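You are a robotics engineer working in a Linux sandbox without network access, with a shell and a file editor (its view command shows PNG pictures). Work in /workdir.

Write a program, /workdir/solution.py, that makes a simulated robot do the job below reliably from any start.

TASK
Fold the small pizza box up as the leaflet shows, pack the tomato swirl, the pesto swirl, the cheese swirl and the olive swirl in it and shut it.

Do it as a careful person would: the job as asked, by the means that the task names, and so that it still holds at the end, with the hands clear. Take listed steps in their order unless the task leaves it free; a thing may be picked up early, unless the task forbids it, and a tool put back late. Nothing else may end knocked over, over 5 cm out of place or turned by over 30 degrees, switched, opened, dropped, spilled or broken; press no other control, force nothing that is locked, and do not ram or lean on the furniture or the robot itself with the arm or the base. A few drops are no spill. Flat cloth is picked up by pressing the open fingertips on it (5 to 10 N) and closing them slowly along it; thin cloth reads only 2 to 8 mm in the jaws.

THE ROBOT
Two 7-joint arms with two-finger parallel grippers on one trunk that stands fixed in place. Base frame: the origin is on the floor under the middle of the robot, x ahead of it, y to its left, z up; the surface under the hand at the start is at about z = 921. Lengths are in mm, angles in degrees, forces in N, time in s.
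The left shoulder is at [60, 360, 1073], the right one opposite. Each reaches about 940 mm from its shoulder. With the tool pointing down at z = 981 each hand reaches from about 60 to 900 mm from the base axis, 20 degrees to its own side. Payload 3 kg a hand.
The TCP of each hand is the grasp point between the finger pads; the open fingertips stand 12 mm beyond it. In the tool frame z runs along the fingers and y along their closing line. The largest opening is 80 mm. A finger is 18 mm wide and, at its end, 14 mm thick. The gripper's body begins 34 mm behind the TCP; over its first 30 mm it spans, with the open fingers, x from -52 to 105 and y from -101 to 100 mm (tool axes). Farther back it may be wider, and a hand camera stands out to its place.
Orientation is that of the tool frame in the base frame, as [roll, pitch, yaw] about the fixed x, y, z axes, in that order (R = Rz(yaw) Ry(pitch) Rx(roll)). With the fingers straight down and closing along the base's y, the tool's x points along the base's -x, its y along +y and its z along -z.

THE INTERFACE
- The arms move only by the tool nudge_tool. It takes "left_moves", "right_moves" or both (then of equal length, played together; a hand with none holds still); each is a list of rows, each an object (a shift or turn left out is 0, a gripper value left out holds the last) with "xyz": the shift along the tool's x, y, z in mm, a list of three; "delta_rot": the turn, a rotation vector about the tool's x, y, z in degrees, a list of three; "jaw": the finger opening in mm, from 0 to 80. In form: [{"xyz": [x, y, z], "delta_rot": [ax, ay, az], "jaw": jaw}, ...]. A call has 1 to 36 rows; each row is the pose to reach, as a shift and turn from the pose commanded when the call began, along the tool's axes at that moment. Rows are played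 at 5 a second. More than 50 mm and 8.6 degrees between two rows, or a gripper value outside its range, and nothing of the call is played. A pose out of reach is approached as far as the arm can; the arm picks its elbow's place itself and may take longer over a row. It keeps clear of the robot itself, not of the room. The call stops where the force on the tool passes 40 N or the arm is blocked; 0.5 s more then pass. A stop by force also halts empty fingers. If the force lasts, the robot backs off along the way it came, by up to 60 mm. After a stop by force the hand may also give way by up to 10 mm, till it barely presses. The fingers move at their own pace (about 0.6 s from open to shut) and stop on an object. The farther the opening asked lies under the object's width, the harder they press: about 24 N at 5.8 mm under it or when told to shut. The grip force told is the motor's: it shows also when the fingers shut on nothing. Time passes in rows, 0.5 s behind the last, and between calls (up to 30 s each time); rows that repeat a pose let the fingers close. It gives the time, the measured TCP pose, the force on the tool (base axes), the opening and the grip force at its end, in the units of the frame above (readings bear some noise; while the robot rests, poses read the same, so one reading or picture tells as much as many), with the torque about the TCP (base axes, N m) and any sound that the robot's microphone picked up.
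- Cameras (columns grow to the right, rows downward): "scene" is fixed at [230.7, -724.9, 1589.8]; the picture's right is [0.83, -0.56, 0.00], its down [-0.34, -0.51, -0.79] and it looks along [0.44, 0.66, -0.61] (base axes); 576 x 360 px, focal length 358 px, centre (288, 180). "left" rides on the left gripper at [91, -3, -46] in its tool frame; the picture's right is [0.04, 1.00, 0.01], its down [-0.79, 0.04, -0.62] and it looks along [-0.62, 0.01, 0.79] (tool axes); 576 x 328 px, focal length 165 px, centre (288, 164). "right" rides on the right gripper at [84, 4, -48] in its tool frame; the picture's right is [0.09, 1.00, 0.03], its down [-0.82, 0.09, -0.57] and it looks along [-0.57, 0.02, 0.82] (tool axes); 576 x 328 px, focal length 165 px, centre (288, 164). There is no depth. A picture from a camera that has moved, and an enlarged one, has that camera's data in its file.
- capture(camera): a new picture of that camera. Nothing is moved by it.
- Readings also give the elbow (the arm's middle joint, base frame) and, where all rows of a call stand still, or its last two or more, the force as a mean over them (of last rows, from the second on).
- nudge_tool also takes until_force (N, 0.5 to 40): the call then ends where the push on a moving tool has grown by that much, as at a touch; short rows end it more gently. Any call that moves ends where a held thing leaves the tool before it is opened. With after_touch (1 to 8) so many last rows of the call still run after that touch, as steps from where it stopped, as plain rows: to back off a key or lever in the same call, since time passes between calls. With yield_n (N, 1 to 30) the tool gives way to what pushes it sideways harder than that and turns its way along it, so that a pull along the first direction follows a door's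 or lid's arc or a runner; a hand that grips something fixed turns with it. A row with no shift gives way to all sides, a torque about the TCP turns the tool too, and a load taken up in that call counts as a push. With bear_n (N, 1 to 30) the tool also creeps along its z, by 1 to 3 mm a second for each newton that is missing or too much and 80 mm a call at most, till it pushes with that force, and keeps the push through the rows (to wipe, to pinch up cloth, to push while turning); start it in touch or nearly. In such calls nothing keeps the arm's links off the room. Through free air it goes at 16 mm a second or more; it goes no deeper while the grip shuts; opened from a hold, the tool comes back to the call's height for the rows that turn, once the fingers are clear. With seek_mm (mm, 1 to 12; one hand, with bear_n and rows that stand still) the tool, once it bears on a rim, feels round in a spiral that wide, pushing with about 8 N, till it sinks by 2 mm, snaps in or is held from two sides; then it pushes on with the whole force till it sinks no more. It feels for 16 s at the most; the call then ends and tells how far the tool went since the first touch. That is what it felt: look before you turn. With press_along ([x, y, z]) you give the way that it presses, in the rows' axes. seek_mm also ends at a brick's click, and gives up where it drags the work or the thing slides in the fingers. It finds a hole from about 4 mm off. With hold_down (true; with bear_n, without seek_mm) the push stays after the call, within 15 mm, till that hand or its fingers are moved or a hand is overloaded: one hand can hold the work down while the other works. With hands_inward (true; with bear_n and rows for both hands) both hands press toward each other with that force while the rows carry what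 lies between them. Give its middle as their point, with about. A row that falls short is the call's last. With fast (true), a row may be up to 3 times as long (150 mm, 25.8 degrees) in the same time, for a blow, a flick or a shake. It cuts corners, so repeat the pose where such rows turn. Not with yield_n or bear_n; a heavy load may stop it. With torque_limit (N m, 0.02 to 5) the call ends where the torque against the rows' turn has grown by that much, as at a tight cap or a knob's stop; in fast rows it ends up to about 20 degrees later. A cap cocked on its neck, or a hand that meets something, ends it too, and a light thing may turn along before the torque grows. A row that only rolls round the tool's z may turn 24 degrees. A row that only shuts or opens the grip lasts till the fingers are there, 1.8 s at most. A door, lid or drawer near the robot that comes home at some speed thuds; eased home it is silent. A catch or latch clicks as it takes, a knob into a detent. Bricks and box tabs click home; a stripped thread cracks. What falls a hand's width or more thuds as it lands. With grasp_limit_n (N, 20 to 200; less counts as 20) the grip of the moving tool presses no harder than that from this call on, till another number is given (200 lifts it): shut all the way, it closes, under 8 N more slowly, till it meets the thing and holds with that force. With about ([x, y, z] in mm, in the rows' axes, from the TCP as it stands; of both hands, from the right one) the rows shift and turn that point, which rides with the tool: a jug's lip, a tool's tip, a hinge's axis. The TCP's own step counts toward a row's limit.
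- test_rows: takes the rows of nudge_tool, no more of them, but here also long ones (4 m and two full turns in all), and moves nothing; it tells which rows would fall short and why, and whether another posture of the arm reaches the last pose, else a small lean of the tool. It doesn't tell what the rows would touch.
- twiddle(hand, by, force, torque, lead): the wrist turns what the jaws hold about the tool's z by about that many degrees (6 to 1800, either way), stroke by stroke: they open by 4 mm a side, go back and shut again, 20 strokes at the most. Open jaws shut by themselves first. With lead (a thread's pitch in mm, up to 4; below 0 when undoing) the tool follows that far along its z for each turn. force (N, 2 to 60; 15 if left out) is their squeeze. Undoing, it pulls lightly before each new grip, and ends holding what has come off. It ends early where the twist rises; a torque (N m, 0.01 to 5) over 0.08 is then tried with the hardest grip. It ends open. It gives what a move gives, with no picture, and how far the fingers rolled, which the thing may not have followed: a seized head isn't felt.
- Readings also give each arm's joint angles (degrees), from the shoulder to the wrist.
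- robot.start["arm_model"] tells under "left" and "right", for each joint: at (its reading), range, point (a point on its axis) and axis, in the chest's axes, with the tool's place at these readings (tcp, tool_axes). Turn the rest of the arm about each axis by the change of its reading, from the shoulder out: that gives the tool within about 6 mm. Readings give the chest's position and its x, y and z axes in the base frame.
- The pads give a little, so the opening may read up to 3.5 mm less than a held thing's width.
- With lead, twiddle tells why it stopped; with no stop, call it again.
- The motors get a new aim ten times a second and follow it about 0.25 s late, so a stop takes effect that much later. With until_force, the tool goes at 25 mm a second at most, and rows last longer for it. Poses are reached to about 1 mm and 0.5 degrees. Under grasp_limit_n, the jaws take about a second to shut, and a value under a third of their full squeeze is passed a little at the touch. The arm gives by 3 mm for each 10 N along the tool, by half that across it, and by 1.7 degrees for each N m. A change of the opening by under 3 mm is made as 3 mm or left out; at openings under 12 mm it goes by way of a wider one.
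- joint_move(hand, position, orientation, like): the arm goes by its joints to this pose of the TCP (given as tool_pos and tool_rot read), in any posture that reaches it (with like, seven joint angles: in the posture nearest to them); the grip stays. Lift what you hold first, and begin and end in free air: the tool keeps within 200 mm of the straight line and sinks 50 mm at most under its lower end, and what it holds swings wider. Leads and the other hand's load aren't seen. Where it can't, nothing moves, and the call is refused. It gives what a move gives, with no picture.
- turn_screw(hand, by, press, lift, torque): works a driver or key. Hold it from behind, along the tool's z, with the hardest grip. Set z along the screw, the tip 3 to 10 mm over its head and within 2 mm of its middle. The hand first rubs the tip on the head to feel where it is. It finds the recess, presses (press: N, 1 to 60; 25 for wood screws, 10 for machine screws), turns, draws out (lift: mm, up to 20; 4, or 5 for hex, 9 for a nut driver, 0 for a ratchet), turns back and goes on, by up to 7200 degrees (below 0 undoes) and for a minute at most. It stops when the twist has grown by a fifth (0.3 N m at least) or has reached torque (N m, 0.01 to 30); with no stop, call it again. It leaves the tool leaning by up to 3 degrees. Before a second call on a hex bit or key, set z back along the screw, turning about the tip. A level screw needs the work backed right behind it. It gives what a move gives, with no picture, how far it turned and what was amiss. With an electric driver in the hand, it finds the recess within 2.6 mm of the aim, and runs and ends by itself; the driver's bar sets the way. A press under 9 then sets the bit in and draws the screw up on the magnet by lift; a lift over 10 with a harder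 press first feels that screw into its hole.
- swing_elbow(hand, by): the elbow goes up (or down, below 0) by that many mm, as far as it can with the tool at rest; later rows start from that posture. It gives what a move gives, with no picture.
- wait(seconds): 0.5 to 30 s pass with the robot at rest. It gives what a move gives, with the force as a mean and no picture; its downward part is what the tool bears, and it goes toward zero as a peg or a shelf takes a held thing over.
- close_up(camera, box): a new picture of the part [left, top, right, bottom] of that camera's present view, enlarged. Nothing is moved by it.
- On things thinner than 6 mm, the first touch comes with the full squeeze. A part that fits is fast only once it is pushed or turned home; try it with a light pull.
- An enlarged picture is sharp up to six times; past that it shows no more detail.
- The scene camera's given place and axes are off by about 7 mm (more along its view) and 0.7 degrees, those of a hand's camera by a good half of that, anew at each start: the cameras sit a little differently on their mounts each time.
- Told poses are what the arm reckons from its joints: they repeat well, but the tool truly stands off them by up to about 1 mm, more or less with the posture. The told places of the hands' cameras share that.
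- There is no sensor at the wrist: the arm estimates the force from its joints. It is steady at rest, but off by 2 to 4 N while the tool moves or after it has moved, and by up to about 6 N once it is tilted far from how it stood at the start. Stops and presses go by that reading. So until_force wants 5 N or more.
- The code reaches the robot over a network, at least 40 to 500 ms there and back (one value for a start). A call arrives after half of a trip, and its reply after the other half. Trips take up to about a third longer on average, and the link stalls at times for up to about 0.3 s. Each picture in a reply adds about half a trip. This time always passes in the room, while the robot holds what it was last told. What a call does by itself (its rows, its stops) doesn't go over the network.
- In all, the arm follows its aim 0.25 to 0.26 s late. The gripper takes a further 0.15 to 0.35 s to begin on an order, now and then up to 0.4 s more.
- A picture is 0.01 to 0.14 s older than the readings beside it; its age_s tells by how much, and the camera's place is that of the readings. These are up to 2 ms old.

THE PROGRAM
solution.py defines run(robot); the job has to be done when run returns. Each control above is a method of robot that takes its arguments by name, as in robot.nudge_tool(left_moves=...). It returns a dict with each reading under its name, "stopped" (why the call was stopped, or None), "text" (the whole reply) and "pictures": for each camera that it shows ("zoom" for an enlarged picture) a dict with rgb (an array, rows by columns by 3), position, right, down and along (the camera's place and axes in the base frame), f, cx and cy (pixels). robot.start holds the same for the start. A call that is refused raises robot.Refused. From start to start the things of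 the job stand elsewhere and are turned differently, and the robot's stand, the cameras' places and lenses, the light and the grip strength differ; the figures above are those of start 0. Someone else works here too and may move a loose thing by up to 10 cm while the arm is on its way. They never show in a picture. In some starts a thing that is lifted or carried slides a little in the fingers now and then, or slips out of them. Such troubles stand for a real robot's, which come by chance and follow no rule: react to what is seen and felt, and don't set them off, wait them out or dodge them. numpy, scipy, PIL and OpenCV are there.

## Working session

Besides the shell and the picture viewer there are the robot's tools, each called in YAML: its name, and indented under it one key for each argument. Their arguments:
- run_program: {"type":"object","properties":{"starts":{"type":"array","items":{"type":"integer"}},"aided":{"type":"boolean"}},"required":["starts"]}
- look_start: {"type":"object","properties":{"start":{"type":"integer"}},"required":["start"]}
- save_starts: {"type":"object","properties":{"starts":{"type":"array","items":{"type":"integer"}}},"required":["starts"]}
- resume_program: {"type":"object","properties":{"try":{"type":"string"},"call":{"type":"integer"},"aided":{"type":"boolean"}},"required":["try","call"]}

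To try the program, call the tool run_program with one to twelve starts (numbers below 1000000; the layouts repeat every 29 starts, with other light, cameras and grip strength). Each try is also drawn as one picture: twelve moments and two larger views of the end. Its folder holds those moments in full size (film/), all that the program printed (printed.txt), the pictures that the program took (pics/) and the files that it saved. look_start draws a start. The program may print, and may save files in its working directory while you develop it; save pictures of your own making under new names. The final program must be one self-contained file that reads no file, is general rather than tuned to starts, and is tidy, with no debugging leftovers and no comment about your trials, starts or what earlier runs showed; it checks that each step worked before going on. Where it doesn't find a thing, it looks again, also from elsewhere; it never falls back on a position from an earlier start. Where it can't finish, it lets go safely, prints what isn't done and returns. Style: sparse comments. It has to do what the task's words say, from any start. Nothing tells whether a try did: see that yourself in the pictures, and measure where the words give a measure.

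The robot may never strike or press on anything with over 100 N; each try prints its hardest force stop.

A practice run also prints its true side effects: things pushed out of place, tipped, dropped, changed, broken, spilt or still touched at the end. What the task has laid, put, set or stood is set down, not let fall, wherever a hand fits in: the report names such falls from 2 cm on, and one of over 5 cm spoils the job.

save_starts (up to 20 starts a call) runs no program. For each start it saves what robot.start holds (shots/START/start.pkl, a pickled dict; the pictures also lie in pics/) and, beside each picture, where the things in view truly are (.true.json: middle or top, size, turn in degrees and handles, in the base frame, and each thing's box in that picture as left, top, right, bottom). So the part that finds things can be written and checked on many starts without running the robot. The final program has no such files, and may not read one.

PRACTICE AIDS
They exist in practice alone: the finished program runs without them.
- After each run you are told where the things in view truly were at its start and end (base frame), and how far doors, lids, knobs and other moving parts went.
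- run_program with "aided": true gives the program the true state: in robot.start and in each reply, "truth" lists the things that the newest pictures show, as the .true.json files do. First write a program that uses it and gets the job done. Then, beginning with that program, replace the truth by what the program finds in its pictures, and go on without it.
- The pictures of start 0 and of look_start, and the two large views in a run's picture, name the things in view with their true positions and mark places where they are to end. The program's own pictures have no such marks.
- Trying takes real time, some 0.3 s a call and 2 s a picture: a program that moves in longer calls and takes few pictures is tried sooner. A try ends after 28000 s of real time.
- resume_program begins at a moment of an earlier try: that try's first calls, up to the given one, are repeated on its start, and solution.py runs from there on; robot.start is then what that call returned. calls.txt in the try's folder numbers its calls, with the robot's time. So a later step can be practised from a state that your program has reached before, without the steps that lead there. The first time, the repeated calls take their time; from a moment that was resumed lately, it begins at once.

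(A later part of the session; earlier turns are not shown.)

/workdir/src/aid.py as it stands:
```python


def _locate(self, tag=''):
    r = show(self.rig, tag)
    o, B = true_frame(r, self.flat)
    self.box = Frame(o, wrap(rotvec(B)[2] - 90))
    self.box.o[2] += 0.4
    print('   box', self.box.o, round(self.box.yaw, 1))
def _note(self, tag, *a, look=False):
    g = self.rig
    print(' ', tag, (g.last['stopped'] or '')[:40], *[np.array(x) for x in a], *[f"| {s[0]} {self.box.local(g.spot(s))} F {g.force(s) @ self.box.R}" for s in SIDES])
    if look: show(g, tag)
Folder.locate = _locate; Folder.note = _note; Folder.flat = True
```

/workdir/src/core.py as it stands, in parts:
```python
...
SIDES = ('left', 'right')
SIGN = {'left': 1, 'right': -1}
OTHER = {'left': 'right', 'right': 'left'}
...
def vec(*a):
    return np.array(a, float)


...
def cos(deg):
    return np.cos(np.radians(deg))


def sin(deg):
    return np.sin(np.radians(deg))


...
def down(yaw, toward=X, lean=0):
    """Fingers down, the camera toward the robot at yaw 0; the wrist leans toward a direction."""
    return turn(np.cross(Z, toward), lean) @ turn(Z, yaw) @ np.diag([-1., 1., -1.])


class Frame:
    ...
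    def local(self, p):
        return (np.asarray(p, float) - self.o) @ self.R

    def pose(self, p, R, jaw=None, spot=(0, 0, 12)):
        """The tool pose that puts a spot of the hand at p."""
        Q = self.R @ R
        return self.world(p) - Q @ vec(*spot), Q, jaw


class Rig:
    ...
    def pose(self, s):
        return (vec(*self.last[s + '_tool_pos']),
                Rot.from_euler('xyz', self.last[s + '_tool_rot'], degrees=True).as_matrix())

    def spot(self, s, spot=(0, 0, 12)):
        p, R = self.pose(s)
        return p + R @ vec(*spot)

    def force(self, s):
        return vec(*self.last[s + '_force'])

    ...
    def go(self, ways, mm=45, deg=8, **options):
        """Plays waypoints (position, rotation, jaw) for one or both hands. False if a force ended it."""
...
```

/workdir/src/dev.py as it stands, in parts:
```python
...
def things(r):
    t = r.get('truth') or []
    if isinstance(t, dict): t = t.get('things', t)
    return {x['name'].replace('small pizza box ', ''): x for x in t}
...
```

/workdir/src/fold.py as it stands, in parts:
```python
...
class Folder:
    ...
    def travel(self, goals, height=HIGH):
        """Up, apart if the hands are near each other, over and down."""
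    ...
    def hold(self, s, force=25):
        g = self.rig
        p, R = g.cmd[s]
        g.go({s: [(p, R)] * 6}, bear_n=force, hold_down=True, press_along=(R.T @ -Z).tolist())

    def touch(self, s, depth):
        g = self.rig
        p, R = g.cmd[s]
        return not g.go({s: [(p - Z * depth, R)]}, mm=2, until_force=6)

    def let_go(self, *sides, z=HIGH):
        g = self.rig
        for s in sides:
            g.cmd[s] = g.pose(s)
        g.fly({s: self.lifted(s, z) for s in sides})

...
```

```bash
cd /workdir && cat src/e3.py; echo ------; cat src/e4.py; echo -----; for d in runs/00[5-9]* runs/01[01]*; do echo "== $d"; cut -c1-220 $d/printed.txt | head -40; done
```

```text
def run(robot):
    g=Rig(robot); g.scene=robot.start['pictures']['scene']
    def frame(r,flat=True):
        o,B=true_frame(r,flat); return o,B@turn(Z,-90)
    o,B=frame(robot.start); yaw=rotvec(B)[2]
    def P(x,y,z,R): return (o+B@vec(x,y,z)-12*(B@R)[:,2],B@R)
    def loc(pose): return B.T@(pose[0]+12*pose[1][:,2]-o)
    def st(tag,s):
        print(tag,(g.last['stopped'] or '')[:17],loc(g.pose(s)),'cmd',loc(g.cmd[s]),'F',B.T@g.force(s))
    g.go(right=[P(-70,0,150,down(90))+(80,),P(-70,0,8,down(90))])
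    g.go(right=[P(-70,0,-3,down(90))],mm=2,until_force=6); st('touch','right')
    z=loc(g.cmd['right'])[2]
    g.go(right=[P(-70,0,z-4,down(90))]*2); st('press','right')
    o=vec(500,-100,o[2]); B=np.eye(3)
    g.go(right=[P(-70,0,z-4,down(90))],mm=12,deg=4); st('drag','right')
    g.go(right=[P(-70,0,100,down(90))+(0,)])
    o,B=frame(show(g,'dragged')); print(o,rotvec(B))
    def ang(n='right side'):
        T=things(robot.capture(camera='left')); return T[n]['now'],T['small pizza box']['centre']
    RL=turn(X,-1)@down(-90)
    def C(v,z,th=1):
        R=turn(X,-th)@down(-90); p,Q=P(25,v,z,R); return (p+9*Q[:,0],Q)
    def corner(pose): return loc((pose[0]-9*pose[1][:,0],pose[1]))
    def st(tag,s='left'):
        print(tag,(g.last['stopped'] or '')[:17],corner(g.pose(s))[1:],'cmd',corner(g.cmd[s])[1:],'F',B.T@g.force(s))
    g.go(left=[C(148,150)+(0,),C(148,12)],right=[P(-25,-35,100,down(90)),P(-25,-35,6,down(90))])
    g.go(right=[P(-25,-35,6,down(90))]*6,bear_n=25,hold_down=True)
    g.go(left=[C(148,-5)],mm=2,until_force=6); st('touch'); z0=corner(g.cmd['left'])[2]
    arc=lambda a,r,th=1:C(86.5+r*np.cos(np.radians(a)),z0+r*np.sin(np.radians(a)),th)
    g.go(left=[arc(0,42)]*2,mm=4); st('push')
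    for a in (10,20,30,40):
        g.go(left=[arc(a-5,42),arc(a,42),arc(a,42)],mm=3); st(f'a{a}')
    print(ang())
    g.go(left=[arc(40,56),C(148,z0+15)],mm=6); a=ang(); print('released',a)
    if a[0]<3: return
    g.go(left=[C(148,z0+1),C(140,z0+1)],mm=20)
    g.go(left=[C(133,z0+1)]+[arc(a,45) for a in range(5,46,5)],mm=4); st('a45')
    prev=45
    for a,wait in ((90,0),(90,20),(125,0),(140,0),(160,0)):
        th=lambda b:np.clip(b/4,1,20)
        g.go(left=[arc(b,42,th(b)) for b in range(prev,a+1,5)]+[arc(a,42,th(a))]*2,mm=6); st(f'a{a}'); print(ang())
        if wait: print(robot.wait(seconds=wait)['left_force'])
        g.go(left=[arc(b,42,th(b)) for b in range(a,a-66,-13)]); print('released',ang()); prev=a-65
    zoom(g,o,'end')
------

def run(robot):
    g=Rig(robot); g.scene=robot.start['pictures']['scene']
    def frame(r,flat=True):
        o,B=true_frame(r,flat); return o,B@turn(Z,-90)
    o,B=frame(robot.start)
    def P(x,y,z,R): return (o+B@vec(x,y,z)-12*(B@R)[:,2],B@R)
    def loc(pose): return B.T@(pose[0]+12*pose[1][:,2]-o)
    g.go(right=[P(-70,0,150,down(90))+(80,)])
    for name,R,jaw,zc,dep,dv,rot in [('vert',down(90),80,0,11,(-50,0),0),('tiltY',turn(X,20)@down(90),80,3.1,11,(-50,0),0),('shutX',turn(Y,-20)@down(90),0,4.6,11,(0,50),0),
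                                 ('tilt45',turn(X,-40)@down(90),80,5.8,11,(-40,0),0),('rot',down(90),80,0,11,(0,0),20),('light',down(90),80,0,2,(0,0),20)]:
        g.go(right=[P(-20,0,30,R)+(jaw,),P(-20,0,12,R)])
        g.go(right=[P(-20,0,3.8+zc-dep,R)]*2,mm=5); f=B.T@g.force('right')
        g.go(right=[P(-20+dv[0],dv[1],3.8+zc-dep,turn(Z,rot)@R)],mm=8,deg=3); f2=B.T@g.force('right'); l=loc(g.pose('right'))
        g.go(right=[P(-20+dv[0],dv[1],30,turn(Z,rot)@R)])
        o2,B2=frame(robot.capture(camera='scene'))
        print(name,'F',f,f2,'hand',l-vec(-20,0,0),'blank',B.T@(o2-o),rotvec(B.T@B2)[2]); o,B=o2,B2
    for jaw,R,zc in ((80,down(90),0),):
        g.go(right=[P(-150,-200,30,R)+(jaw,),P(-150,-200,8,R)])
        g.go(right=[P(-150,-200,-10,R)]*2,mm=5); f=B.T@g.force('right')
        g.go(right=[P(-190,-200,-10,R)],mm=8); print('table',f,B.T@g.force('right'),loc(g.pose('right')))
        g.go(right=[P(-190,-200,30,R)])
-----
== runs/005_start7
[676.6 -72.7 926. ] [ 0.   0.  72.7]
above None | l tip [164.3   0.1  21. ] F [ 0.8 -1.   1.5] | r tip [-59.8   0.1  20.4] F [ 1.7 -0.5  1.3]
touch R stopped in row 9 (right hand): the force on the tool changed by as much as was asked; the commanded pose now lies on the row's line, as far along as the tool got | l tip [164.4   0.2  20.6] F [ 1.2 -1.6  1.2] | r
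time_s: 6.5
left_tool_pos: [726.0, 86.3, 958.4]
left_tool_rot: [-179.9, 10.0, 72.8]
left_force: [1.9, 0.7, 1.2]
left_moment: [-0.14, 0.09, -0.15]
left_opening: 0.0
left_gripper_force: 19.2
left_joint angles: [16.9, 36.7, 4.3, 82.5, 8.5, 60.7, -91.1]
left_elbow: [302.0, 279.8, 1277.0]
right_tool_pos:
press R None | l tip [164.4   0.3  20.8] F [ 1.1 -1.4  1.4] | r tip [-59.6  -0.2   3.8] F [-1.3  0.3  7.9]
touch L stopped in row 9 (left hand): the force on the tool changed by as much as was asked; the commanded pose now lies on the row's line, as far along as the tool got | l tip [164.4   0.8   2.1] F [ 0.6 -0.9  1.6] | r 
up20 None | l tip [164.2  -0.1  21.8] F [ 0.1 -0.2 -0.1] | r tip [-59.5  -0.3   3.9] F [-0.4 -0.4  3.2]
down20 None | l tip [165.4   0.7   2.3] F [-0.3 -1.7  1.1] | r tip [-59.5  -0.2   4. ] F [ 0.6 -1.4  2. ]
x150 None | l tip [150.4  -0.1   2.2] F [-0.3 -0.2  0. ] | r tip [-59.7  -0.2   3.9] F [ 0.6 -1.1  2.5]
x148 None | l tip [148.   -1.1   2.1] F [-0.4 -0.  -0.6] | r tip [-59.5  -0.3   3.9] F [ 0.5 -1.2  2.4]
x146 None | l tip [146.2  -0.4   2.2] F [-0.2 -0.9  1.1] | r tip [-59.5  -0.3   3.9] F [ 0.4 -1.1  2.3]
x145 None | l tip [145.   -1.1   2.5] F [-0.1 -0.7  1.8] | r tip [-59.5  -0.3   3.9] F [ 0.5 -1.2  2.2]
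## edge t None [677.0, -73.0, 928.0] 73.0 0 {'rse': -0.0, 'lse': 0.0, 'rfer': 0.0, 'rber': 0.0, 'lber': 0.0, 'lfer': 0.0, 'bwl': -0.0, 'fwl': 0.0, 'wtp': -0.0, 'iwl': -0.0}
a5 None | l tip [144.9  -0.8   6.2] F [-0.2 -0.1  0.6] | r tip [-59.5  -0.3   3.9] F [ 0.4 -1.4  2.4]
a10 None | l tip [145.1  -0.8  10.4] F [0.2 0.3 0. ] | r tip [-59.5  -0.3   3.9] F [ 0.5 -1.3  2.5]
## a10 t None [677.0, -73.0, 928.0] 73.0 0 {'rse': -0.0, 'lse': 0.0, 'rfer': 0.0, 'rber': 0.0, 'lber': 0.0, 'lfer': 0.0, 'bwl': -0.0, 'fwl': 0.0, 'wtp': -0.0, 'iwl': -0.0}
a15 None | l tip [144.   -0.3  14.7] F [-0.8  0.4 -0.5] | r tip [-59.5  -0.3   3.9] F [ 0.4 -1.1  2.4]
a20 None | l tip [142.2  -0.7  18.5] F [-0.6 -0.8  0.6] | r tip [-59.5  -0.3   3.9] F [ 0.6 -1.3  2.4]
## a20 t None [677.0, -72.0, 928.0] 73.0 0 {'rse': -0.0, 'lse': 0.0, 'rber': 0.0, 'rfer': 0.0, 'lber': 0.0, 'lfer': 0.0, 'bwl': -0.0, 'fwl': 0.0, 'wtp': -0.0, 'iwl': -0.0}
a30 None | l tip [138.6  -0.1  26.6] F [ 1.2  0.3 -0.7] | r tip [-59.5  -0.3   3.9] F [ 0.3 -1.3  2.5]
a40 None | l tip [133.1  -0.5  34.1] F [ 0.4 -0.8 -0.9] | r tip [-59.5  -0.3   3.9] F [ 0.5 -1.4  2.4]
## a40 t None [677.0, -72.0, 928.0] 73.0 0 {'rse': -0.0, 'lse': 0.0, 'rber': 0.0, 'rfer': 0.0, 'lber': 0.0, 'lfer': 0.0, 'bwl': -0.0, 'fwl': 0.0, 'wtp': -0.0, 'iwl': -0.0}
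== runs/006_start7
[676.6 -72.7 926. ] [ 0.   0.  72.7]
above  | l [164.9   0.1  20.4] F [ 0.7 -1.2  0.6] | r [-70.1   0.1   8. ] F [1.3 0.2 1.5]
hold R  | l [164.8   0.6  20.8] F [ 0.5 -1.1  0.8] | r [-69.9  -0.1   6.5] F [-1.1  5.1 16.2]
xside0 touch stopped in row 9  | l [158.3   1.3   0.7] F [ 0.8 -0.7  0. ] | r [-69.8  -0.2   6.5] F [-0.5  4.3 14.5]
edge stopped in row 13 | l [146.5  -0.2   1.2] F [ 0.3 -0.2 -0.5] | r [-70.2  -0.6   6.5] F [-1.3  4.  14.1]
push  | l [146.3   0.2   0.8] F [ 1.9 -1.3  0.5] | r [-70.2  -0.6   6.5] F [-1.7  4.  14.2]
a5  | l [146.2   0.    3.3] F [ 2.5 -0.4  0.2] | r [-70.2  -0.7   6.5] F [-1.5  4.  14.2]
a10  | l [143.4   0.3   8.1] F [-0.5 -0.4  0.4] | r [-70.3  -0.8   6.9] F [-1.3  4.  14.2]
a20  | l [140.2   0.4  16.4] F [0.1 0.3 0. ] | r [-70.2  -0.8   6.9] F [-1.4  3.8 14.1]
(1.2, [677.0, -73.0, 928.0])
released (1.2, [677.0, -73.0, 928.0])
pad3 touch stopped in row 7  | l [109.2   0.7   3.3] F [-0.3  0.7  0.5] | r [-70.2  -0.9   6.9] F [-0.9  3.4 15.8]
edge stopped in row 12 | l [97.4 -0.   3.4] F [ 1.9 -0.8  0.3] | r [-70.1  -1.    6.9] F [-1.   3.  15.8]
push  | l [97.4 -0.5  3.3] F [3.4 0.  1. ] | r [-70.1  -1.    6.9] F [-1.   3.2 15.5]
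a5  | l [97.1 -0.4  6.1] F [ 3.5 -0.9 -1.3] | r [-70.2  -1.    7. ] F [-1.5  3.2 15.9]
a10  | l [96.9 -0.2 10.5] F [ 4.2 -1.2 -1.4] | r [-70.2  -1.    7.1] F [-1.3  3.4 14.1]
a20  | l [96.1 -0.6 18.8] F [ 8.9 -0.8 -2.1] | r [-70.7  -1.3   7.4] F [-2.2  3.4 14.5]
(3.0, [678.0, -74.0, 933.0])
released (1.0, [678.0, -74.0, 928.0])
xside30 touch stopped in row 7  | l [156.9   0.7   5. ] F [ 0.3 -1.   0.4] | r [-70.4  -1.2   6.7] F [-0.7  2.7 15.7]
edge  | l [137.8  -0.9   5.4] F [ 0.  -1.  -0.6] | r [-70.3  -1.3   6.7] F [-0.1  2.5 15.8]
push  | l [137.4  -0.4   5.1] F [ 1.1 -1.   1. ] | r [-70.3  -1.3   6.7] F [-0.6  2.5 15.8]
a5  | l [136.4  -0.5   9.1] F [ 0.6 -0.5  0. ] | r [-70.3  -1.3   6.7] F [-0.5  2.4 15.6]
a10  | l [135.2  -0.3  13.2] F [ 0.9 -1.6 -0.6] | r [-70.2  -1.4   6.7] F [-0.6  2.3 15.9]
a20  | l [132.3  -0.7  21.9] F [ 1.1 -0.8  0.6] | r [-70.2  -1.4   6.7] F [-0.6  2.1 15.8]
(1.0, [678.0, -74.0, 928.0])
released (1.0, [678.0, -74.0, 928.0])
== runs/007_start7
above  | l [172.1  67.2 180.7] F [ 0.6 -0.7 -0.1] | r [-24.8   0.   10.5] F [0.3 1.4 1.5]
hold R  | l [171.8  67.8 181. ] F [ 0.6 -0.7  0.1] | r [-24.8  -0.1   8.1] F [-1.3  6.3 19.9]
 touch  | l [171.8  67.7 163.6] F [ 1.4 -0.2  0.3] | r [-24.8  -0.2   8.1] F [-1.2  6.1 19.8]
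edge  | l [154.9  77.6 163.9] F [ 0.1 -2.2  0.5] | r [-24.8  -0.2   8.1] F [-1.   6.  19.9]
129.99999999999997 -4.999999999999999
push  | l [154.1  78.6 164.2] F [-0.2 -1.7  1.2] | r [-24.7  -0.3   8.1] F [-1.1  5.8 19.8]
a5  | l [153.4  78.2 167.4] F [ 0.5 -0.9  0.1] | r [-24.7  -0.3   8.1] F [-0.9  5.9 19.8]
a10  | l [152.8  77.7 166.6] F [ 0.  -0.8 -0.2] | r [-24.7  -0.3   8.1] F [-0.6  5.7 19.4]
a20  | l [149.4  79.8 171.1] F [ 0.5  0.3 -0.2] | r [-24.7  -0.3   8.1] F [-0.6  5.8 19.7]
a30  | l [145.9  81.7 175.1] F [-0.4 -1.3  0.9] | r [-24.7  -0.5   8.1] F [-1.1  6.3 20.4]
(0.0, [677.0, -73.0, 928.0])
a45  | l [144.6  83.1 175.7] F [ 1.2  0.5 -0.1] | r [-24.7  -0.5   8.1] F [-0.8  5.4 19.9]
(0.0, [677.0, -73.0, 928.0])
rel  | l [159.9  73.5 179.5] F [ 0.4 -0.3 -1. ] | r [-24.7  -0.4   8.1] F [-0.7  5.6 19.4]
released (0.0, [677.0, -73.0, 928.0])
a70  | l [153.4  77.4 178.2] F [-0.1 -0.8 -1.2] | r [-24.7  -0.5   8.1] F [-0.4  5.5 20.1]
(0.0, [677.0, -73.0, 928.0])
rel  | l [175.   64.3 168.3] F [ 0.8 -0.4  0.1] | r [-24.7  -0.5   8.1] F [-0.4  4.9 19.7]
released (0.0, [677.0, -73.0, 928.0])
a90  | l [139.4  86.5 176.8] F [ 0.9 -1.2 -0.1] | r [-24.7  -0.5   8.1] F [-0.6  5.3 19.5]
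(0.0, [677.0, -73.0, 928.0])
rel  | l [162.8  71.7 175.4] F [ 0.1 -0.8  0.1] | r [-24.7  -0.5   8.1] F [-0.1  5.3 19.4]
released (0.0, [677.0, -73.0, 928.0])
a110  | l [127.6  94.3 171.3] F [-0.  -0.6  0.2] | r [-24.6  -0.6   8.1] F [-0.8  5.4 19.9]
(0.0, [677.0, -73.0, 928.0])
rel  | l [148.8  80.  179.1] F [0.5 0.1 0. ] | r [-24.6  -0.6   8.1] F [-0.   4.7 19.6]
released (0.0, [677.0, -73.0, 928.0])
a130  | l [115.9 100.5 158.6] F [ 0.2 -0.   0.3] | r [-24.4  -0.7   8.1] F [-0.6  4.5 19.5]
(0.0, [677.0, -73.0, 928.0])
rel  | l [133.8  89.9 176. ] F [ 0.1 -0.6 -0.1] | r [-24.4  -0.7   8.1] F [ 0.2  4.6 19.6]
released (0.0, [677.0, -73.0, 928.0])
later (0.0, [678.0, -73.0, 928.0])
== runs/008_start7
above  | l [130.    0.4  14.8] F [-0.1 -0.6 -0.3] | r [-24.9  -0.1  10.8] F [1.  0.7 0.7]
hold R  | l [129.9   0.9  14.8] F [-0.1 -0.4 -1. ] | r [-24.6  -0.3   7.9] F [-0.9  4.5 19.8]
 touch stopped in row 9 (left hand): the for | l [129.7   1.2   3.8] F [ 0.3 -0.9 -0.6] | r [-24.6  -0.4   7.9] F [-0.8  4.7 19.8]
edge stopped in row 5 (left hand): the for | l [125.9   0.5   4. ] F [-0.  -0.2  0.2] | r [-24.6  -0.4   7.9] F [-0.6  4.3 19.5]
145.80769588149806 2.036756575297886
push  | l [124.6  -0.1   3.5] F [1.1 1.3 1.5] | r [-24.5  -0.5   7.9] F [-0.7  4.1 19.7]
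a5  | l [123.9  -0.1   7.3] F [-0.  -0.2 -0.5] | r [-24.4  -0.5   7.9] F [-0.5  4.3 19.5]
a10  | l [123.6   0.1  11.4] F [-0.6 -0.1  0. ] | r [-24.4  -0.5   7.9] F [-0.5  4.4 19.5]
a20  | l [119.8   0.2  19.8] F [ 0.5 -0.5  0.3] | r [-24.4  -0.5   7.9] F [-0.5  4.2 19.8]
a30  | l [116.5  -0.2  27.5] F [ 1.  -0.9 -0.7] | r [-24.4  -0.5   7.9] F [-0.4  4.3 19.8]
(0.0, [677.0, -73.0, 928.0])
a45  | l [108.4  -0.5  39.5] F [-0.1 -1.1 -0.6] | r [-24.4  -0.5   7.9] F [-0.4  3.9 19.7]
(0.0, [677.0, -73.0, 928.0])
rel  | l [125.8  -0.6  39.5] F [ 0.5 -0.2  0.5] | r [-24.4  -0.5   7.9] F [ 0.1  3.7 19.4]
released (0.0, [677.0, -73.0, 928.0])
a70  | l [90.9 -0.5 51. ] F [ 1.  -0.7  0. ] | r [-24.4  -0.6   7.9] F [-0.2  3.7 19.6]
(0.0, [677.0, -73.0, 928.0])
rel  | l [114.3  -0.1  35.3] F [-0.2 -0.1  0.2] | r [-24.4  -0.6   7.9] F [-0.7  3.9 19.9]
released (0.0, [677.0, -73.0, 928.0])
a90  | l [75.4 -0.5 53.6] F [ 0.4 -1.2  1.3] | r [-24.3  -0.7   7.9] F [-0.4  3.5 19.3]
(0.0, [677.0, -73.0, 928.0])
rel  | l [102.8  -0.6  47.1] F [ 0.6 -0.2 -0.6] | r [-24.3  -0.7   7.9] F [ 0.3  3.3 19.6]
released (0.0, [677.0, -73.0, 928.0])
a110  | l [60.5 -0.4 50.6] F [ 0.8 -0.4  0.2] | r [-24.3  -0.7   7.9] F [ 0.2  3.5 19.7]
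(0.0, [677.0, -72.0, 928.0])
rel  | l [88.4 -0.4 54.1] F [-0.1 -1.3  0.7] | r [-24.3  -0.7   7.9] F [-0.6  3.6 19.7]
released (0.0, [677.0, -72.0, 928.0])
a130  | l [46.7 -0.4 43. ] F [ 0.9 -1.   0.2] | r [-24.5  -0.7   8. ] F [ 0.2  3.5 19.3]
(0.0, [677.0, -72.0, 928.0])
rel  | l [71.2 -0.1 55.3] F [ 1.  -0.7  0.8] | r [-24.5  -0.7   8. ] F [ 0.5  3.2 19.5]
released (0.0, [677.0, -72.0, 928.0])
later (0.0, [678.0, -73.0, 928.0])
== runs/009_start7
above  | l [130.    0.4  14.8] F [-0.1 -0.6 -0.3] | r [-24.9  -0.1  10.8] F [1.  0.7 0.7]
hold R  | l [129.9   0.9  14.8] F [-0.1 -0.4 -1. ] | r [-24.6  -0.3   7.9] F [-0.9  4.5 19.8]
 touch stopped in row 9 (left hand): the for | l [129.7   1.2   3.8] F [ 0.3 -0.9 -0.6] | r [-24.6  -0.4   7.9] F [-0.8  4.7 19.8]
push  | l [117.7  -1.5   3.2] F [ 3.4 -0.1  0.4] | r [-24.6  -0.4   7.9] F [-0.2  4.6 19.7]
a5  | l [115.3  -1.    7.5] F [-0.3 -1.4 -0.2] | r [-24.5  -0.5   7.9] F [-0.4  4.3 19.6]
a10  | l [114.4  -1.2  11.3] F [-0.8 -0.7 -0.7] | r [-24.5  -0.5   7.9] F [-0.6  4.1 19.7]
a20  | l [112.   -1.5  19.2] F [ 0.3 -2.2 -0.3] | r [-24.5  -0.5   7.9] F [-0.4  4.2 19.8]
a30  | l [107.7  -1.3  26.6] F [ 0.6 -1.5 -0.1] | r [-24.5  -0.6   7.9] F [-0.4  4.2 19.7]
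(1.3, [677.0, -73.0, 928.0])
== runs/010_start7
 touch stopped in row 9  [149.6   0.7   1.2] cmd [149.6   0.7   1.2] F [ 1.  -0.7  0.7] open 80.0
push  [137.9   0.1   1.4] cmd [133.5  -0.    1.2] F [7.9 0.1 1.3] open 80.0
a3  [137.7  -0.    2.8] cmd [133.4  -0.    3.6] F [ 6.  -1.3 -0.7] open 80.0
a6  [137.7  -0.2   5.4] cmd [133.2   0.    6.1] F [ 6.8 -1.7 -0.3] open 80.0
a10  [137.2  -0.5   7.9] cmd [132.8   0.    9.3] F [ 7.6 -0.9 -1.3] open 80.0
a15  [132.3  -0.3  13.4] cmd [131.9   0.   13.3] F [ 0.6 -1.2  0.4] open 80.0
a20  [131.4  -0.6  16.6] cmd [130.7   0.   17.2] F [ 0.1 -0.1 -0.1] open 80.0
a30  [127.6  -0.3  24.8] cmd [127.2  -0.   24.7] F [ 0.   0.3 -0.8] open 80.0
(-0.0, [677.0, -73.0, 928.0])
push  [137.5  -0.4   1.5] cmd [130.5   0.    1.2] F [12.1  1.6  2.6] open 80.0
a3  [137.5  -0.4   1.8] cmd [130.4  -0.    3.5] F [12.  -1.1  0. ] open 80.0
a6  [137.   -0.8   4.5] cmd [130.3  -0.    5.8] F [11.2 -1.4  0.1] open 80.0
a10  [136.9  -0.5   6.5] cmd [129.8   0.    8.8] F [11.5 -2.1 -1.2] open 80.0
a15  [136.   -0.6  10. ] cmd [129.   -0.   12.6] F [11.8 -0.6 -0.7] open 80.0
a20  [135.4  -0.8  13.3] cmd [127.8  -0.   16.2] F [13.  -0.9 -1.6] open 80.0
a30  [132.5  -0.9  22.3] cmd [124.6  -0.   23.2] F [13.2 -0.8  0.3] open 80.0
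(24.0, [678.0, -74.0, 928.0])
a45  [119.6  -0.3  32.6] cmd [118.3   0.   33. ] F [ 2.2 -0.9  0.2] open 80.0
(6.2, [678.0, -74.0, 928.0])
rel  [138.   -0.1  33.3] cmd [137.5   0.   34.2] F [-0.  -1.6  0.8] open 80.0
released (6.2, [678.0, -74.0, 928.0])
a70  [102.8  -0.5  42.4] cmd [101.9   0.   43.5] F [0.6 0.1 1.3] open 80.0
(6.2, [678.0, -74.0, 928.0])
rel  [126.1  -0.3  27.4] cmd [125.   -0.   28.1] F [ 1.3 -0.7  0.7] open 80.0
released (6.2, [678.0, -74.0, 928.0])
a90  [87.5 -0.6 45.6] cmd [86.5 -0.  46.2] F [ 0.2 -1.   1.6] open 80.0
(6.2, [678.0, -74.0, 928.0])
rel  [114.4  -0.2  39.3] cmd [113.5   0.   39.7] F [ 0.6 -1.1  0.1] open 80.0
released (6.2, [678.0, -74.0, 928.0])
a110  [71.6 -0.3 43. ] cmd [71.1  0.  43.5] F [ 1.4 -1.5  0.5] open 80.0
(6.2, [678.0, -74.0, 928.0])
rel  [99.7 -0.5 46.6] cmd [98.7 -0.  46.6] F [ 0.4 -1.4  0.3] open 80.0
released (6.2, [678.0, -74.0, 928.0])
a130  [61.8 -0.9 36.6] cmd [57.6 -0.  35.6] F [ 6.9 -1.   2.8] open 79.0
(6.2, [678.0, -74.0, 928.0])
rel  [83.2 -0.3 47.3] cmd [82.4 -0.  48. ] F [ 0.5 -1.3  0.2] open 80.0
released (6.2, [678.0, -73.0, 928.0])
later (6.2, [678.0, -73.0, 928.0])
== runs/011_start7
 touch stopped in row 8  [149.5   0.9   1.5] cmd [149.5   0.9   1.5] F [-0.6 -2.3  0.8] open 80.0
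push  [137.4  -0.9   1.4] cmd [130.5   0.    1.5] F [9.8 2.  1.8] open 80.0
a44  [119.   -1.3  31.7] cmd [118.2   0.   32.1] F [ 0.9 -0.7 -0.2] open 80.0
(5.8, [677.0, -73.0, 928.0])
released (5.8, [678.0, -73.0, 928.0])
a45  [122.8  -1.3  32.6] cmd [118.3   0.   33.3] F [7.1 1.1 0.3] open 80.0
(45.0, [678.0, -73.0, 928.0])
a60  [111.4  -1.4  37.5] cmd [107.5  -0.   37.9] F [6.5 1.  0.3] open 80.0
(59.5, [678.0, -73.0, 928.0])
rel  [128.   -1.1  11.7] cmd [127.1  -0.   12.4] F [ 1.4 -0.7  0.6] open 80.0
released (28.8, [678.0, -74.0, 928.0])
a90  [89.  -1.1 42.7] cmd [86.5 -0.  43.5] F [ 4.9 -1.  -1.8] open 80.0
(88.2, [678.0, -74.0, 928.0])
rel  [117.   -1.5  30.4] cmd [116.2  -0.   31.2] F [ 0.6 -0.9  0.3] open 80.0
released (51.0, [678.0, -74.0, 928.0])
a110  [74.6 -1.6 41.6] cmd [72.1  0.  41. ] F [ 4.6 -1.8  0.5] open 80.0
(108.4, [678.0, -74.0, 928.0])
rel  [105.2  -1.1  39. ] cmd [104.2  -0.   39.6] F [ 2.5 -1.   0.3] open 80.0
released (66.8, [678.0, -74.0, 928.0])
a130  [66.1 -2.1 38. ] cmd [59.5  0.  33.7] F [12.4  2.2  9.2] open 79.0
(121.7, [678.0, -74.0, 928.0])
rel  [91.1 -0.8 42.4] cmd [90.2  0.  43.3] F [ 1.9  0.1 -0.4] open 80.0
released (85.5, [678.0, -74.0, 928.0])
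Traceback (most recent call last):
  File "solution.py", line 152, in run
    g.go(left=[arc(b,42,15) for b in range(prev,a+1,5)]+[arc(a,42,15)]*2,mm=6); st(f'a{a}'); print(ang())
    ~~~~^^^^^^^^^^^^^^^^^^^^^^^^^^^^^^^^^^^^^^^^^^^^^^^^^^^^^^^^^^^^^^^^^^^^^^
  File "solution.py", line 88, in go
    raise RuntimeError('short ' + self.last['text'])
RuntimeError: short time_s: 48.2
left_tool_pos: [688.7, -49.1, 983.4]
left_tool_rot: [-162.8, 0.7, 162.8]
left_force: [1.2, 22.2, 22.4]
left_mean force: [1.31, 22.34, 22.34]
left_moment: [-1.43, 0.34, -0.24]
left_opening: 77.6
```

View /workdir/start0/pics/000_scene.png

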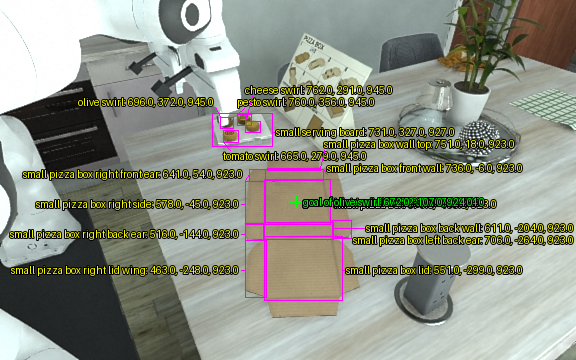

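```bash
cd /workdir && cat runs/014_start26/calls.txt | cut -c1-140 | head -30; ls runs/014_start26 runs/014_start26/pics | head -40; cat tmp/mont.py; cat mk.sh
```

```text
1 0.1 s capture
2 3.4 s nudge_tool
3 5.5 s nudge_tool
4 8.5 s nudge_tool
5 9.9 s nudge_tool
6 10.1 s capture
7 13.6 s nudge_tool
8 15.4 s nudge_tool
9 17.2 s nudge_tool
10 18.5 s nudge_tool
11 18.6 s capture
12 22.5 s nudge_tool
13 24.4 s nudge_tool
14 26.2 s nudge_tool
15 27.9 s nudge_tool
16 31.3 s nudge_tool
17 31.4 s capture
18 34.7 s nudge_tool
19 38.2 s nudge_tool
20 38.3 s capture
21 40.7 s nudge_tool
22 40.9 s capture
23 42.2 s nudge_tool
24 42.3 s capture
25 46.6 s nudge_tool
26 48.4 s nudge_tool
27 50.4 s nudge_tool
28 52.1 s nudge_tool
29 55.6 s nudge_tool
30 55.8 s capture
runs/014_start26:
calls.txt
film
film.png
pics
printed.txt
solution.py

runs/014_start26/pics:
000_left.json
000_left.png
000_right.json
000_right.png
000_scene.json
000_scene.png
001_scene.json
001_scene.png
007_scene.json
007_scene.png
013_scene.json
013_scene.png
021_scene.json
021_scene.png
025_scene.json
025_scene.png
027_scene.json
027_scene.png
029_scene.json
029_scene.png
037_scene.json
037_scene.png
041_scene.json
041_scene.png
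043_scene.json
043_scene.png
045_scene.json
045_scene.png
import sys,cv2,numpy as np
def mont(files,out,cols=3,scale=1.0):
    ims=[cv2.imread(f) for f in files]
    h=max(i.shape[0] for i in ims); w=max(i.shape[1] for i in ims)
    o=[]
    for f,i in zip(files,ims):
        c=np.zeros((h,w,3),np.uint8); c[:i.shape[0],:i.shape[1]]=i
        cv2.putText(c,f.split('/')[-1][:-4],(4,16),0,0.5,(0,0,255),1)
        o.append(c)
    while len(o)%cols: o.append(np.zeros_like(o[0]))
    m=np.vstack([np.hstack(o[i:i+cols]) for i in range(0,len(o),cols)])
    if scale!=1: m=cv2.resize(m,None,fx=scale,fy=scale,interpolation=cv2.INTER_AREA if scale<1 else cv2.INTER_CUBIC)
    cv2.imwrite(out,m)
if __name__=='__main__':
    mont(sys.argv[4:],sys.argv[1],int(sys.argv[2]),float(sys.argv[3]))
#!/bin/bash
cd /workdir; cat "$@" > solution.py; python3 -m py_compile solution.py
```

```bash
cd /workdir && cat > src/e6.py <<'EOF'

def run(robot):
    f=Folder(robot); g=f.rig; g.scene=robot.start['pictures']['scene']
    f.locate(); f.flat=False; b=f.box
    for s,tests in (('left',[(80,2.5,8,0,20),(80,2.5,12,0,20),(80,2.5,12,2,20),(80,6,12,0,20),(80,2.5,12,0,60)]),('right',[(80,2.5,16,0,60)])):
        k=SIGN[s]; hinge=vec(0,86.5*k,0); out=Y*k; length=51; yaw=0
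        side=np.sign(down(yaw)[:,1]@out)
        first=True
        for jaw,lean,pre,press,top in tests:
            def corner(r,z): return b.pose(hinge+out*r+Z*z,down(yaw,out,lean),jaw,(0,side*jaw/2,12))
            def where():
                p=b.local(g.spot(s,(0,side*jaw/2,12)))-hinge; return p@out,p[2]
            if first:
                f.travel({s:corner(length+10,10),OTHER[s]:b.pose((-20,-45*k,8),down(90*k,-Y*k,8),0)}); f.hold(OTHER[s],28); first=False
            else: g.go({s:[corner(length+10,10)]})
            f.touch(s,16); z0=where()[1]
            arc=lambda a,r:corner(r*cos(a),z0+r*sin(a))
            g.go({s:[corner(length-pre,z0-press)]*2},mm=5)
            print('test',jaw,lean,pre,press,'z0',round(z0,2),'at',np.array(where()),g.force(s)@b.R)
            for a in range(5,top+1,5):
                g.go({s:[arc(a,length-pre)]})
                r,z=where(); rr=np.hypot(r,z-z0); aa=np.degrees(np.arctan2(z-z0,r))
                print('  a',a,'r %.1f ang %.1f'%(rr,aa),g.force(s)@b.R, (g.last['stopped'] or '')[:30])
                if rr<length-pre+2: break
            T=things(robot.capture(camera='scene')); print('  flap',T[('right' if k>0 else 'left')+' side']['now'],T['small pizza box']['centre'])
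            g.go({s:[arc(a,length+8),corner(length+10,12)]},mm=10)
        f.let_go(*SIDES); f.locate()
EOF
./mk.sh src/core.py src/fold.py src/dev.py src/aid.py src/e6.py
```

```text
(no output)
```

resume_program:
  try: "014_start26"
  call: 11
  aided: true

```text
start 26: the program ran to its end; ended at 104 s after 77 calls; force stops 2, the hardest at 42 N; side effects: none; picture: runs/015_start26/film.png
truly, at the start (base frame, mm): small pizza box middle [706.0, -223.0, 919.0], turned 60.0 degrees; tomato swirl middle [759.0, 195.0, 940.0], turned -152.0 degrees; small pizza box inside top [704.0, -223.0, 920.0], turned 60.0 degrees; pesto swirl middle [742.0, 267.0, 940.0], turned -112.0 degrees; cheese swirl middle [852.0, 218.0, 940.0], turned -30.0 degrees; olive swirl middle [851.0, 287.0, 940.0], turned -65.0 degrees; small pizza box left lid wing middle [453.0, -197.0, 919.0], turned to 0.0 degrees (shut 90.0, open 0.0); small pizza box left back ear middle [549.0, -263.0, 919.0], turned to 0.0 degrees (shut 90.0, open 0.0); small pizza box lid middle [506.0, -110.0, 919.0], turned to 0.0 degrees (shut 90.0, open 0.0); small pizza box back wall middle [604.0, -165.0, 919.0], turned to -0.0 degrees (shut 90.0, open 0.0); small pizza box lid flap middle [413.0, -57.0, 919.0], turned to 0.0 degrees (shut 90.0, open 0.0); small pizza box right lid wing middle [554.0, -20.0, 919.0], turned to 0.0 degrees (shut 90.0, open 0.0); small pizza box left side middle [650.0, -321.0, 919.0], turned to 0.0 degrees (shut 90.0, open 0.0); small serving board middle [785.0, 254.0, 923.0], turned -82.0 degrees; small pizza box right back ear middle [660.0, -68.0, 919.0], turned to 0.0 degrees (shut 90.0, open 0.0); small pizza box right side middle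 [761.0, -126.0, 919.0], turned to 0.0 degrees (shut 90.0, open 0.0)
truly, at the end (base frame, mm): small pizza box middle [510.0, -106.0, 919.0], turned 81.0 degrees; tomato swirl middle [759.0, 195.0, 940.0], turned -152.0 degrees; small pizza box inside top [508.0, -106.0, 921.0], turned 81.0 degrees; pesto swirl middle [742.0, 267.0, 940.0], turned -112.0 degrees; cheese swirl middle [852.0, 218.0, 940.0], turned -30.0 degrees; olive swirl middle [851.0, 287.0, 940.0], turned -65.0 degrees; small pizza box left side middle [492.0, -217.0, 919.0], turned to 0.0 degrees (shut 90.0, open 0.0); small pizza box right side middle [527.0, 4.0, 919.0], turned to 0.2 degrees (shut 90.0, open 0.0); small pizza box back wall middle [394.0, -88.0, 919.0], turned to 0.2 degrees (shut 90.0, open 0.0); small pizza box left back ear middle [377.0, -199.0, 919.0], turned to 0.1 degrees (shut 90.0, open 0.0); small pizza box right back ear middle [412.0, 22.0, 919.0], turned to 0.1 degrees (shut 90.0, open 0.0); small pizza box left front ear middle [608.0, -235.0, 919.0], turned to 0.1 degrees (shut 90.0, open 0.0); small pizza box front wall middle [625.0, -125.0, 919.0], turned to 0.0 degrees (shut 90.0, open 0.0); small pizza box right front ear middle [643.0, -14.0, 919.0], turned to 0.1 degrees (shut 90.0, open 0.0); small pizza box wall top middle [654.0, -129.0, 919.0], turned to -0.0 degrees (shut 90.0, open 0.0); small pizza box inner wall middle [682.0, -134.0, 919.0], turned to 0.0 degrees (shut 90.0, open 0.0)
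truly, parts that move: small pizza box left lid wing turns from 90 (shut) to 0 (open) degrees: 0 at the start, 0 to 0 on the way, 0 at the end; small pizza box left back ear turns from 90 (shut) to 0 (open) degrees: 0 at the start, 0 to 0.1 on the way, 0.1 at the end; small pizza box lid turns from 90 (shut) to 0 (open) degrees: 0 at the start, -2.3 to 0 on the way, -2 at the end; small pizza box back wall turns from 90 (shut) to 0 (open) degrees: -0 at the start, -0 to 0.9 on the way, 0.2 at the end; small pizza box lid flap turns from 90 (shut) to 0 (open) degrees: 0 at the start, 0 to 0 on the way, 0 at the end; small pizza box right lid wing turns from 90 (shut) to 0 (open) degrees: 0 at the start, 0 to 0.1 on the way, 0.1 at the end; small pizza box left side turns from 90 (shut) to 0 (open) degrees: 0 at the start, 0 to 0.2 on the way, 0 at the end; small pizza box right back ear turns from 90 (shut) to 0 (open) degrees: 0 at the start, 0 to 0.1 on the way, 0.1 at the end
7 ang 6.4 [ 2.4 15.2 -2. ] 
  a 15 r 48.7 ang 10.2 [ 3.  14.9 -2.9] 
  a 20 r 48.6 ang 13.8 [ 3.6 15.9 -3.6] 
  flap 14.1 [505.0, -116.0, 919.0]
test 80 2.5 12 0 z0 1.7 at [47.6  1.8] [ 0.9 21.7  1. ]
  a 5 r 47.2 ang 1.2 [ 1.8 21.7 -3.4] 
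  a 10 r 47.3 ang 4.7 [ 3.1 20.7 -4.6] 
  a 15 r 47.4 ang 7.6 [ 4.1 19.5 -5.4] 
  a 20 r 47.2 ang 11.8 [ 3.1 21.2 -5.6] 
  flap 11.1 [506.0, -118.0, 919.0]
test 80 2.5 12 2 z0 1.54 at [47.5  1.3] [-4.4 22.2  7.6]
  a 5 r 47.2 ang 0.5 [ 1.2 20.5 -1.9] 
  a 10 r 46.8 ang 4.9 [ 1.5 19.8 -3.4] 
  a 15 r 47.1 ang 7.9 [ 1.7 19.1 -4.1] 
  a 20 r 47.1 ang 10.2 [ 0.8 21.1 -5.4] 
  flap 10.0 [507.0, -118.0, 919.0]
test 80 6 12 0 z0 2.29 at [46.7  2.3] [-1.6 18.5  0.7]
  a 5 r 46.7 ang 1.8 [ 1.8 17.  -2.5] 
  a 10 r 46.6 ang 6.9 [ 0.7 19.1 -2.6] 
  a 15 r 46.5 ang 11.2 [ 0.2 18.5 -2.1] 
  a 20 r 46.4 ang 14.9 [-0.8 19.7 -1.9] 
  flap 13.8 [507.0, -119.0, 919.0]
test 80 2.5 12 0 z0 1.67 at [42.7  1.6] [-1.7 11.6  2.2]
  a 5 r 42.3 ang 0.9 [ 0.2 10.6 -2.5] 
  a 10 r 42.6 ang 4.3 [ 1.2 10.8 -4.9] 
  a 15 r 42.7 ang 7.5 [ 1.9 11.  -5.4] 
  a 20 r 42.8 ang 12.3 [ 1.9 12.  -6.1] 
  a 25 r 42.8 ang 15.7 [ 2.3 13.2 -6.8] 
  a 30 r 42.7 ang 21.7 [ 2.8 14.6 -4.4] 
  a 35 r 42.5 ang 25.8 [ 3.  16.3 -4.9] 
  a 40 r 42.4 ang 28.3 [ 2.8 18.  -5.4] 
  a 45 r 42.6 ang 31.7 [ 2.7 19.8 -6.5] 
  a 50 r 42.2 ang 34.2 [ 2.9 23.3 -6.9] 
  a 55 r 42.2 ang 37.9 [ 3.5 25.8 -8. ] 
  a 60 r 41.5 ang 40.6 [ 2.7 28.6 -8.4] 
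  flap 0.0 [506.0, -123.0, 919.0]
##  t None [506.0, -123.0, 919.0] 80.0 0 {'rse': 0.0, 'lse': 0.2, 'bwl': 0.3, 'rber': 0.0, 'lber': 0.1, 'rfer': 0.1, 'fwl': 0.0, 'lfer': 0.1, 'wtp': -0.0, 'iwl': -0.0}
   box [ 506.2 -122.6  917.4] -10.3
test 80 2.5 16 0 z0 0.87 at [52.5  1. ] [ 0.1  0.6 -0.7]
  a 5 r 39.8 ang 1.5 [  2.5 -15.2  -4.1] 
  a 10 r 39.9 ang 4.2 [  3.6 -14.6  -7.3] 
  a 15 r 39.8 ang 7.6 [  3.9 -15.6  -8.7] 
  a 20 r 40.1 ang 10.5 [  3.6 -15.6  -9.3] 
  a 25 r 39.8 ang 15.0 [  3.7 -17.5 -10.3] 
  a 30 r 39.5 ang 20.0 [  2.2 -17.5  -7.9] 
  a 35 r 38.9 ang 23.7 [  3.  -20.3  -8.4] 
  a 40 r 38.9 ang 26.6 [  2.7 -21.4  -9. ] 
  a 45 r 38.7 ang 31.1 [  2.7 -22.8  -9.8] 
  a 50 r 37.7 ang 33.6 [  2.3 -26.1  -9.9] 
  a 55 r 37.7 ang 37.0 [  2.6 -27.5 -11.2] 
  a 60 r 36.8 ang 40.3 [  3.5 -31.2 -11.9] 
  flap -0.0 [511.0, -105.0, 919.0]
##  t None [510.0, -106.0, 919.0] 81.0 0 {'lse': 0.0, 'rse': 0.2, 'bwl': 0.2, 'lber': 0.1, 'rber': 0.1, 'lfer': 0.1, 'fwl': 0.0, 'rfer': 0.1, 'wtp': -0.0, 'iwl': 0.0}
   box [ 509.6 -106.4  917.4] -9.0
```

```bash
cd /workdir && cut -c1-200 runs/012_start26/printed.txt | head -20; head -12 runs/015_start26/printed.txt | cut -c1-200; cat runs/013_start26/printed.txt | cut -c1-200
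```

```text
touch stopped in row 4  [-69.8  -0.    3.8] cmd [-69.8  -0.    3.8] F [ 0.6 -0.2  0.4]
press  [-69.4   0.5   3.7] cmd [-70.   -0.   -0.2] F [ 0.7 -0.5  6.5]
drag  [-67.7   0.    3.6] cmd [-70.    0.   -0.2] F [ 5.  -3.   7.2]
## dragged t None [553.0, -143.0, 919.0] 71.0 0 {'bwl': 0.0, 'ld': -0.0, 'lber': 0.0, 'rber': 0.0, 'llwg': 0.0, 'rlwg': 0.1, 'lse': 0.0, 'rse': 0.0, 'lfp': 0.0, 'fwl': -0.0}
[ 553.5 -142.6  917. ] [  0.    0.  -19.2]
touch stopped in row 9  [147.9   1.6] cmd [147.9   1.6] F [1.6 1.2 0. ]
push  [135.5   1.5] cmd [128.5   1.6] F [ 0.9 14.8  0.6]
a10  [128.1   8.3] cmd [127.9   8.9] F [1.1 0.7 0.1]
a20  [125.9  16.1] cmd [126.   15.9] F [0.8 0.5 0.3]
a30  [122.8  22.2] cmd [122.9  22.6] F [0.5 0.6 0.5]
a40  [118.9  28.7] cmd [118.7  28.6] F [0.  1.2 0.4]
(0.8, [554.0, -143.0, 919.0])
released (0.8, [555.0, -143.0, 919.0])
##  t None [504.0, -115.0, 919.0] 81.0 0 {'ld': -2.0, 'fwl': 0.0, 'bwl': 0.9, 'llwg': 0.0, 'wtp': -0.0, 'rse': 0.1, 'rfer': 0.1, 'rlwg': 0.1, 'iwl': 0.0, 'lfp': 0.0}
   box [ 503.8 -115.1  917.4] -8.6
test 80 2.5 8 0 z0 1.64 at [49.2  1.5] [ 1.1 15.   1.7]
  a 5 r 48.8 ang 2.1 [ 1.9 15.  -0.4] 
  a 10 r 48.7 ang 6.4 [ 2.4 15.2 -2. ] 
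  a 15 r 48.7 ang 10.2 [ 3.  14.9 -2.9] 
  a 20 r 48.6 ang 13.8 [ 3.6 15.9 -3.6] 
  flap 14.1 [505.0, -116.0, 919.0]
test 80 2.5 12 0 z0 1.7 at [47.6  1.8] [ 0.9 21.7  1. ]
  a 5 r 47.2 ang 1.2 [ 1.8 21.7 -3.4] 
  a 10 r 47.3 ang 4.7 [ 3.1 20.7 -4.6] 
  a 15 r 47.4 ang 7.6 [ 4.1 19.5 -5.4] 
vert F [-5.  -6.  20.5] [ 9.6  0.1 17.8] hand [-45.3   0.9   3.5] blank [-37.7   0.3   0. ] 0.06676926561410465
tiltY F [-5.5 -3.3 22. ] [ 0.4 -1.1  2.3] hand [0.1 0.  6.6] blank [-0.7 -0.3  0. ] -0.09697969324019673
shutX F [-2.6 -7.  19.8] [ 1.  -8.5 19.8] hand [ 1.6 48.7  6.3] blank [ 0.6 50.2  0. ] 1.7738625061861415
tilt45 F [-2.3 -6.  20.6] [11.9 -1.1 19.8] hand [-34.8  -0.2   9.1] blank [-31.6  -0.1   0. ] 0.3136572320867382
rot F [-3.8 -6.2 21. ] [-1.7  4.5 18.2] hand [-0.1  3.9  3.6] blank [ 1.3 -3.1  0. ] 1.1384155920318755
light F [-0.7 -1.8  5. ] [0.6 0.1 4.1] hand [0.  0.4 3.5] blank [ 1.2 -3.9  0. ] 0.48882890939040874
table [-3.6 -4.  27.5] [-1.3  0.8  3.4] [-182.  -198.2    0.8]
```

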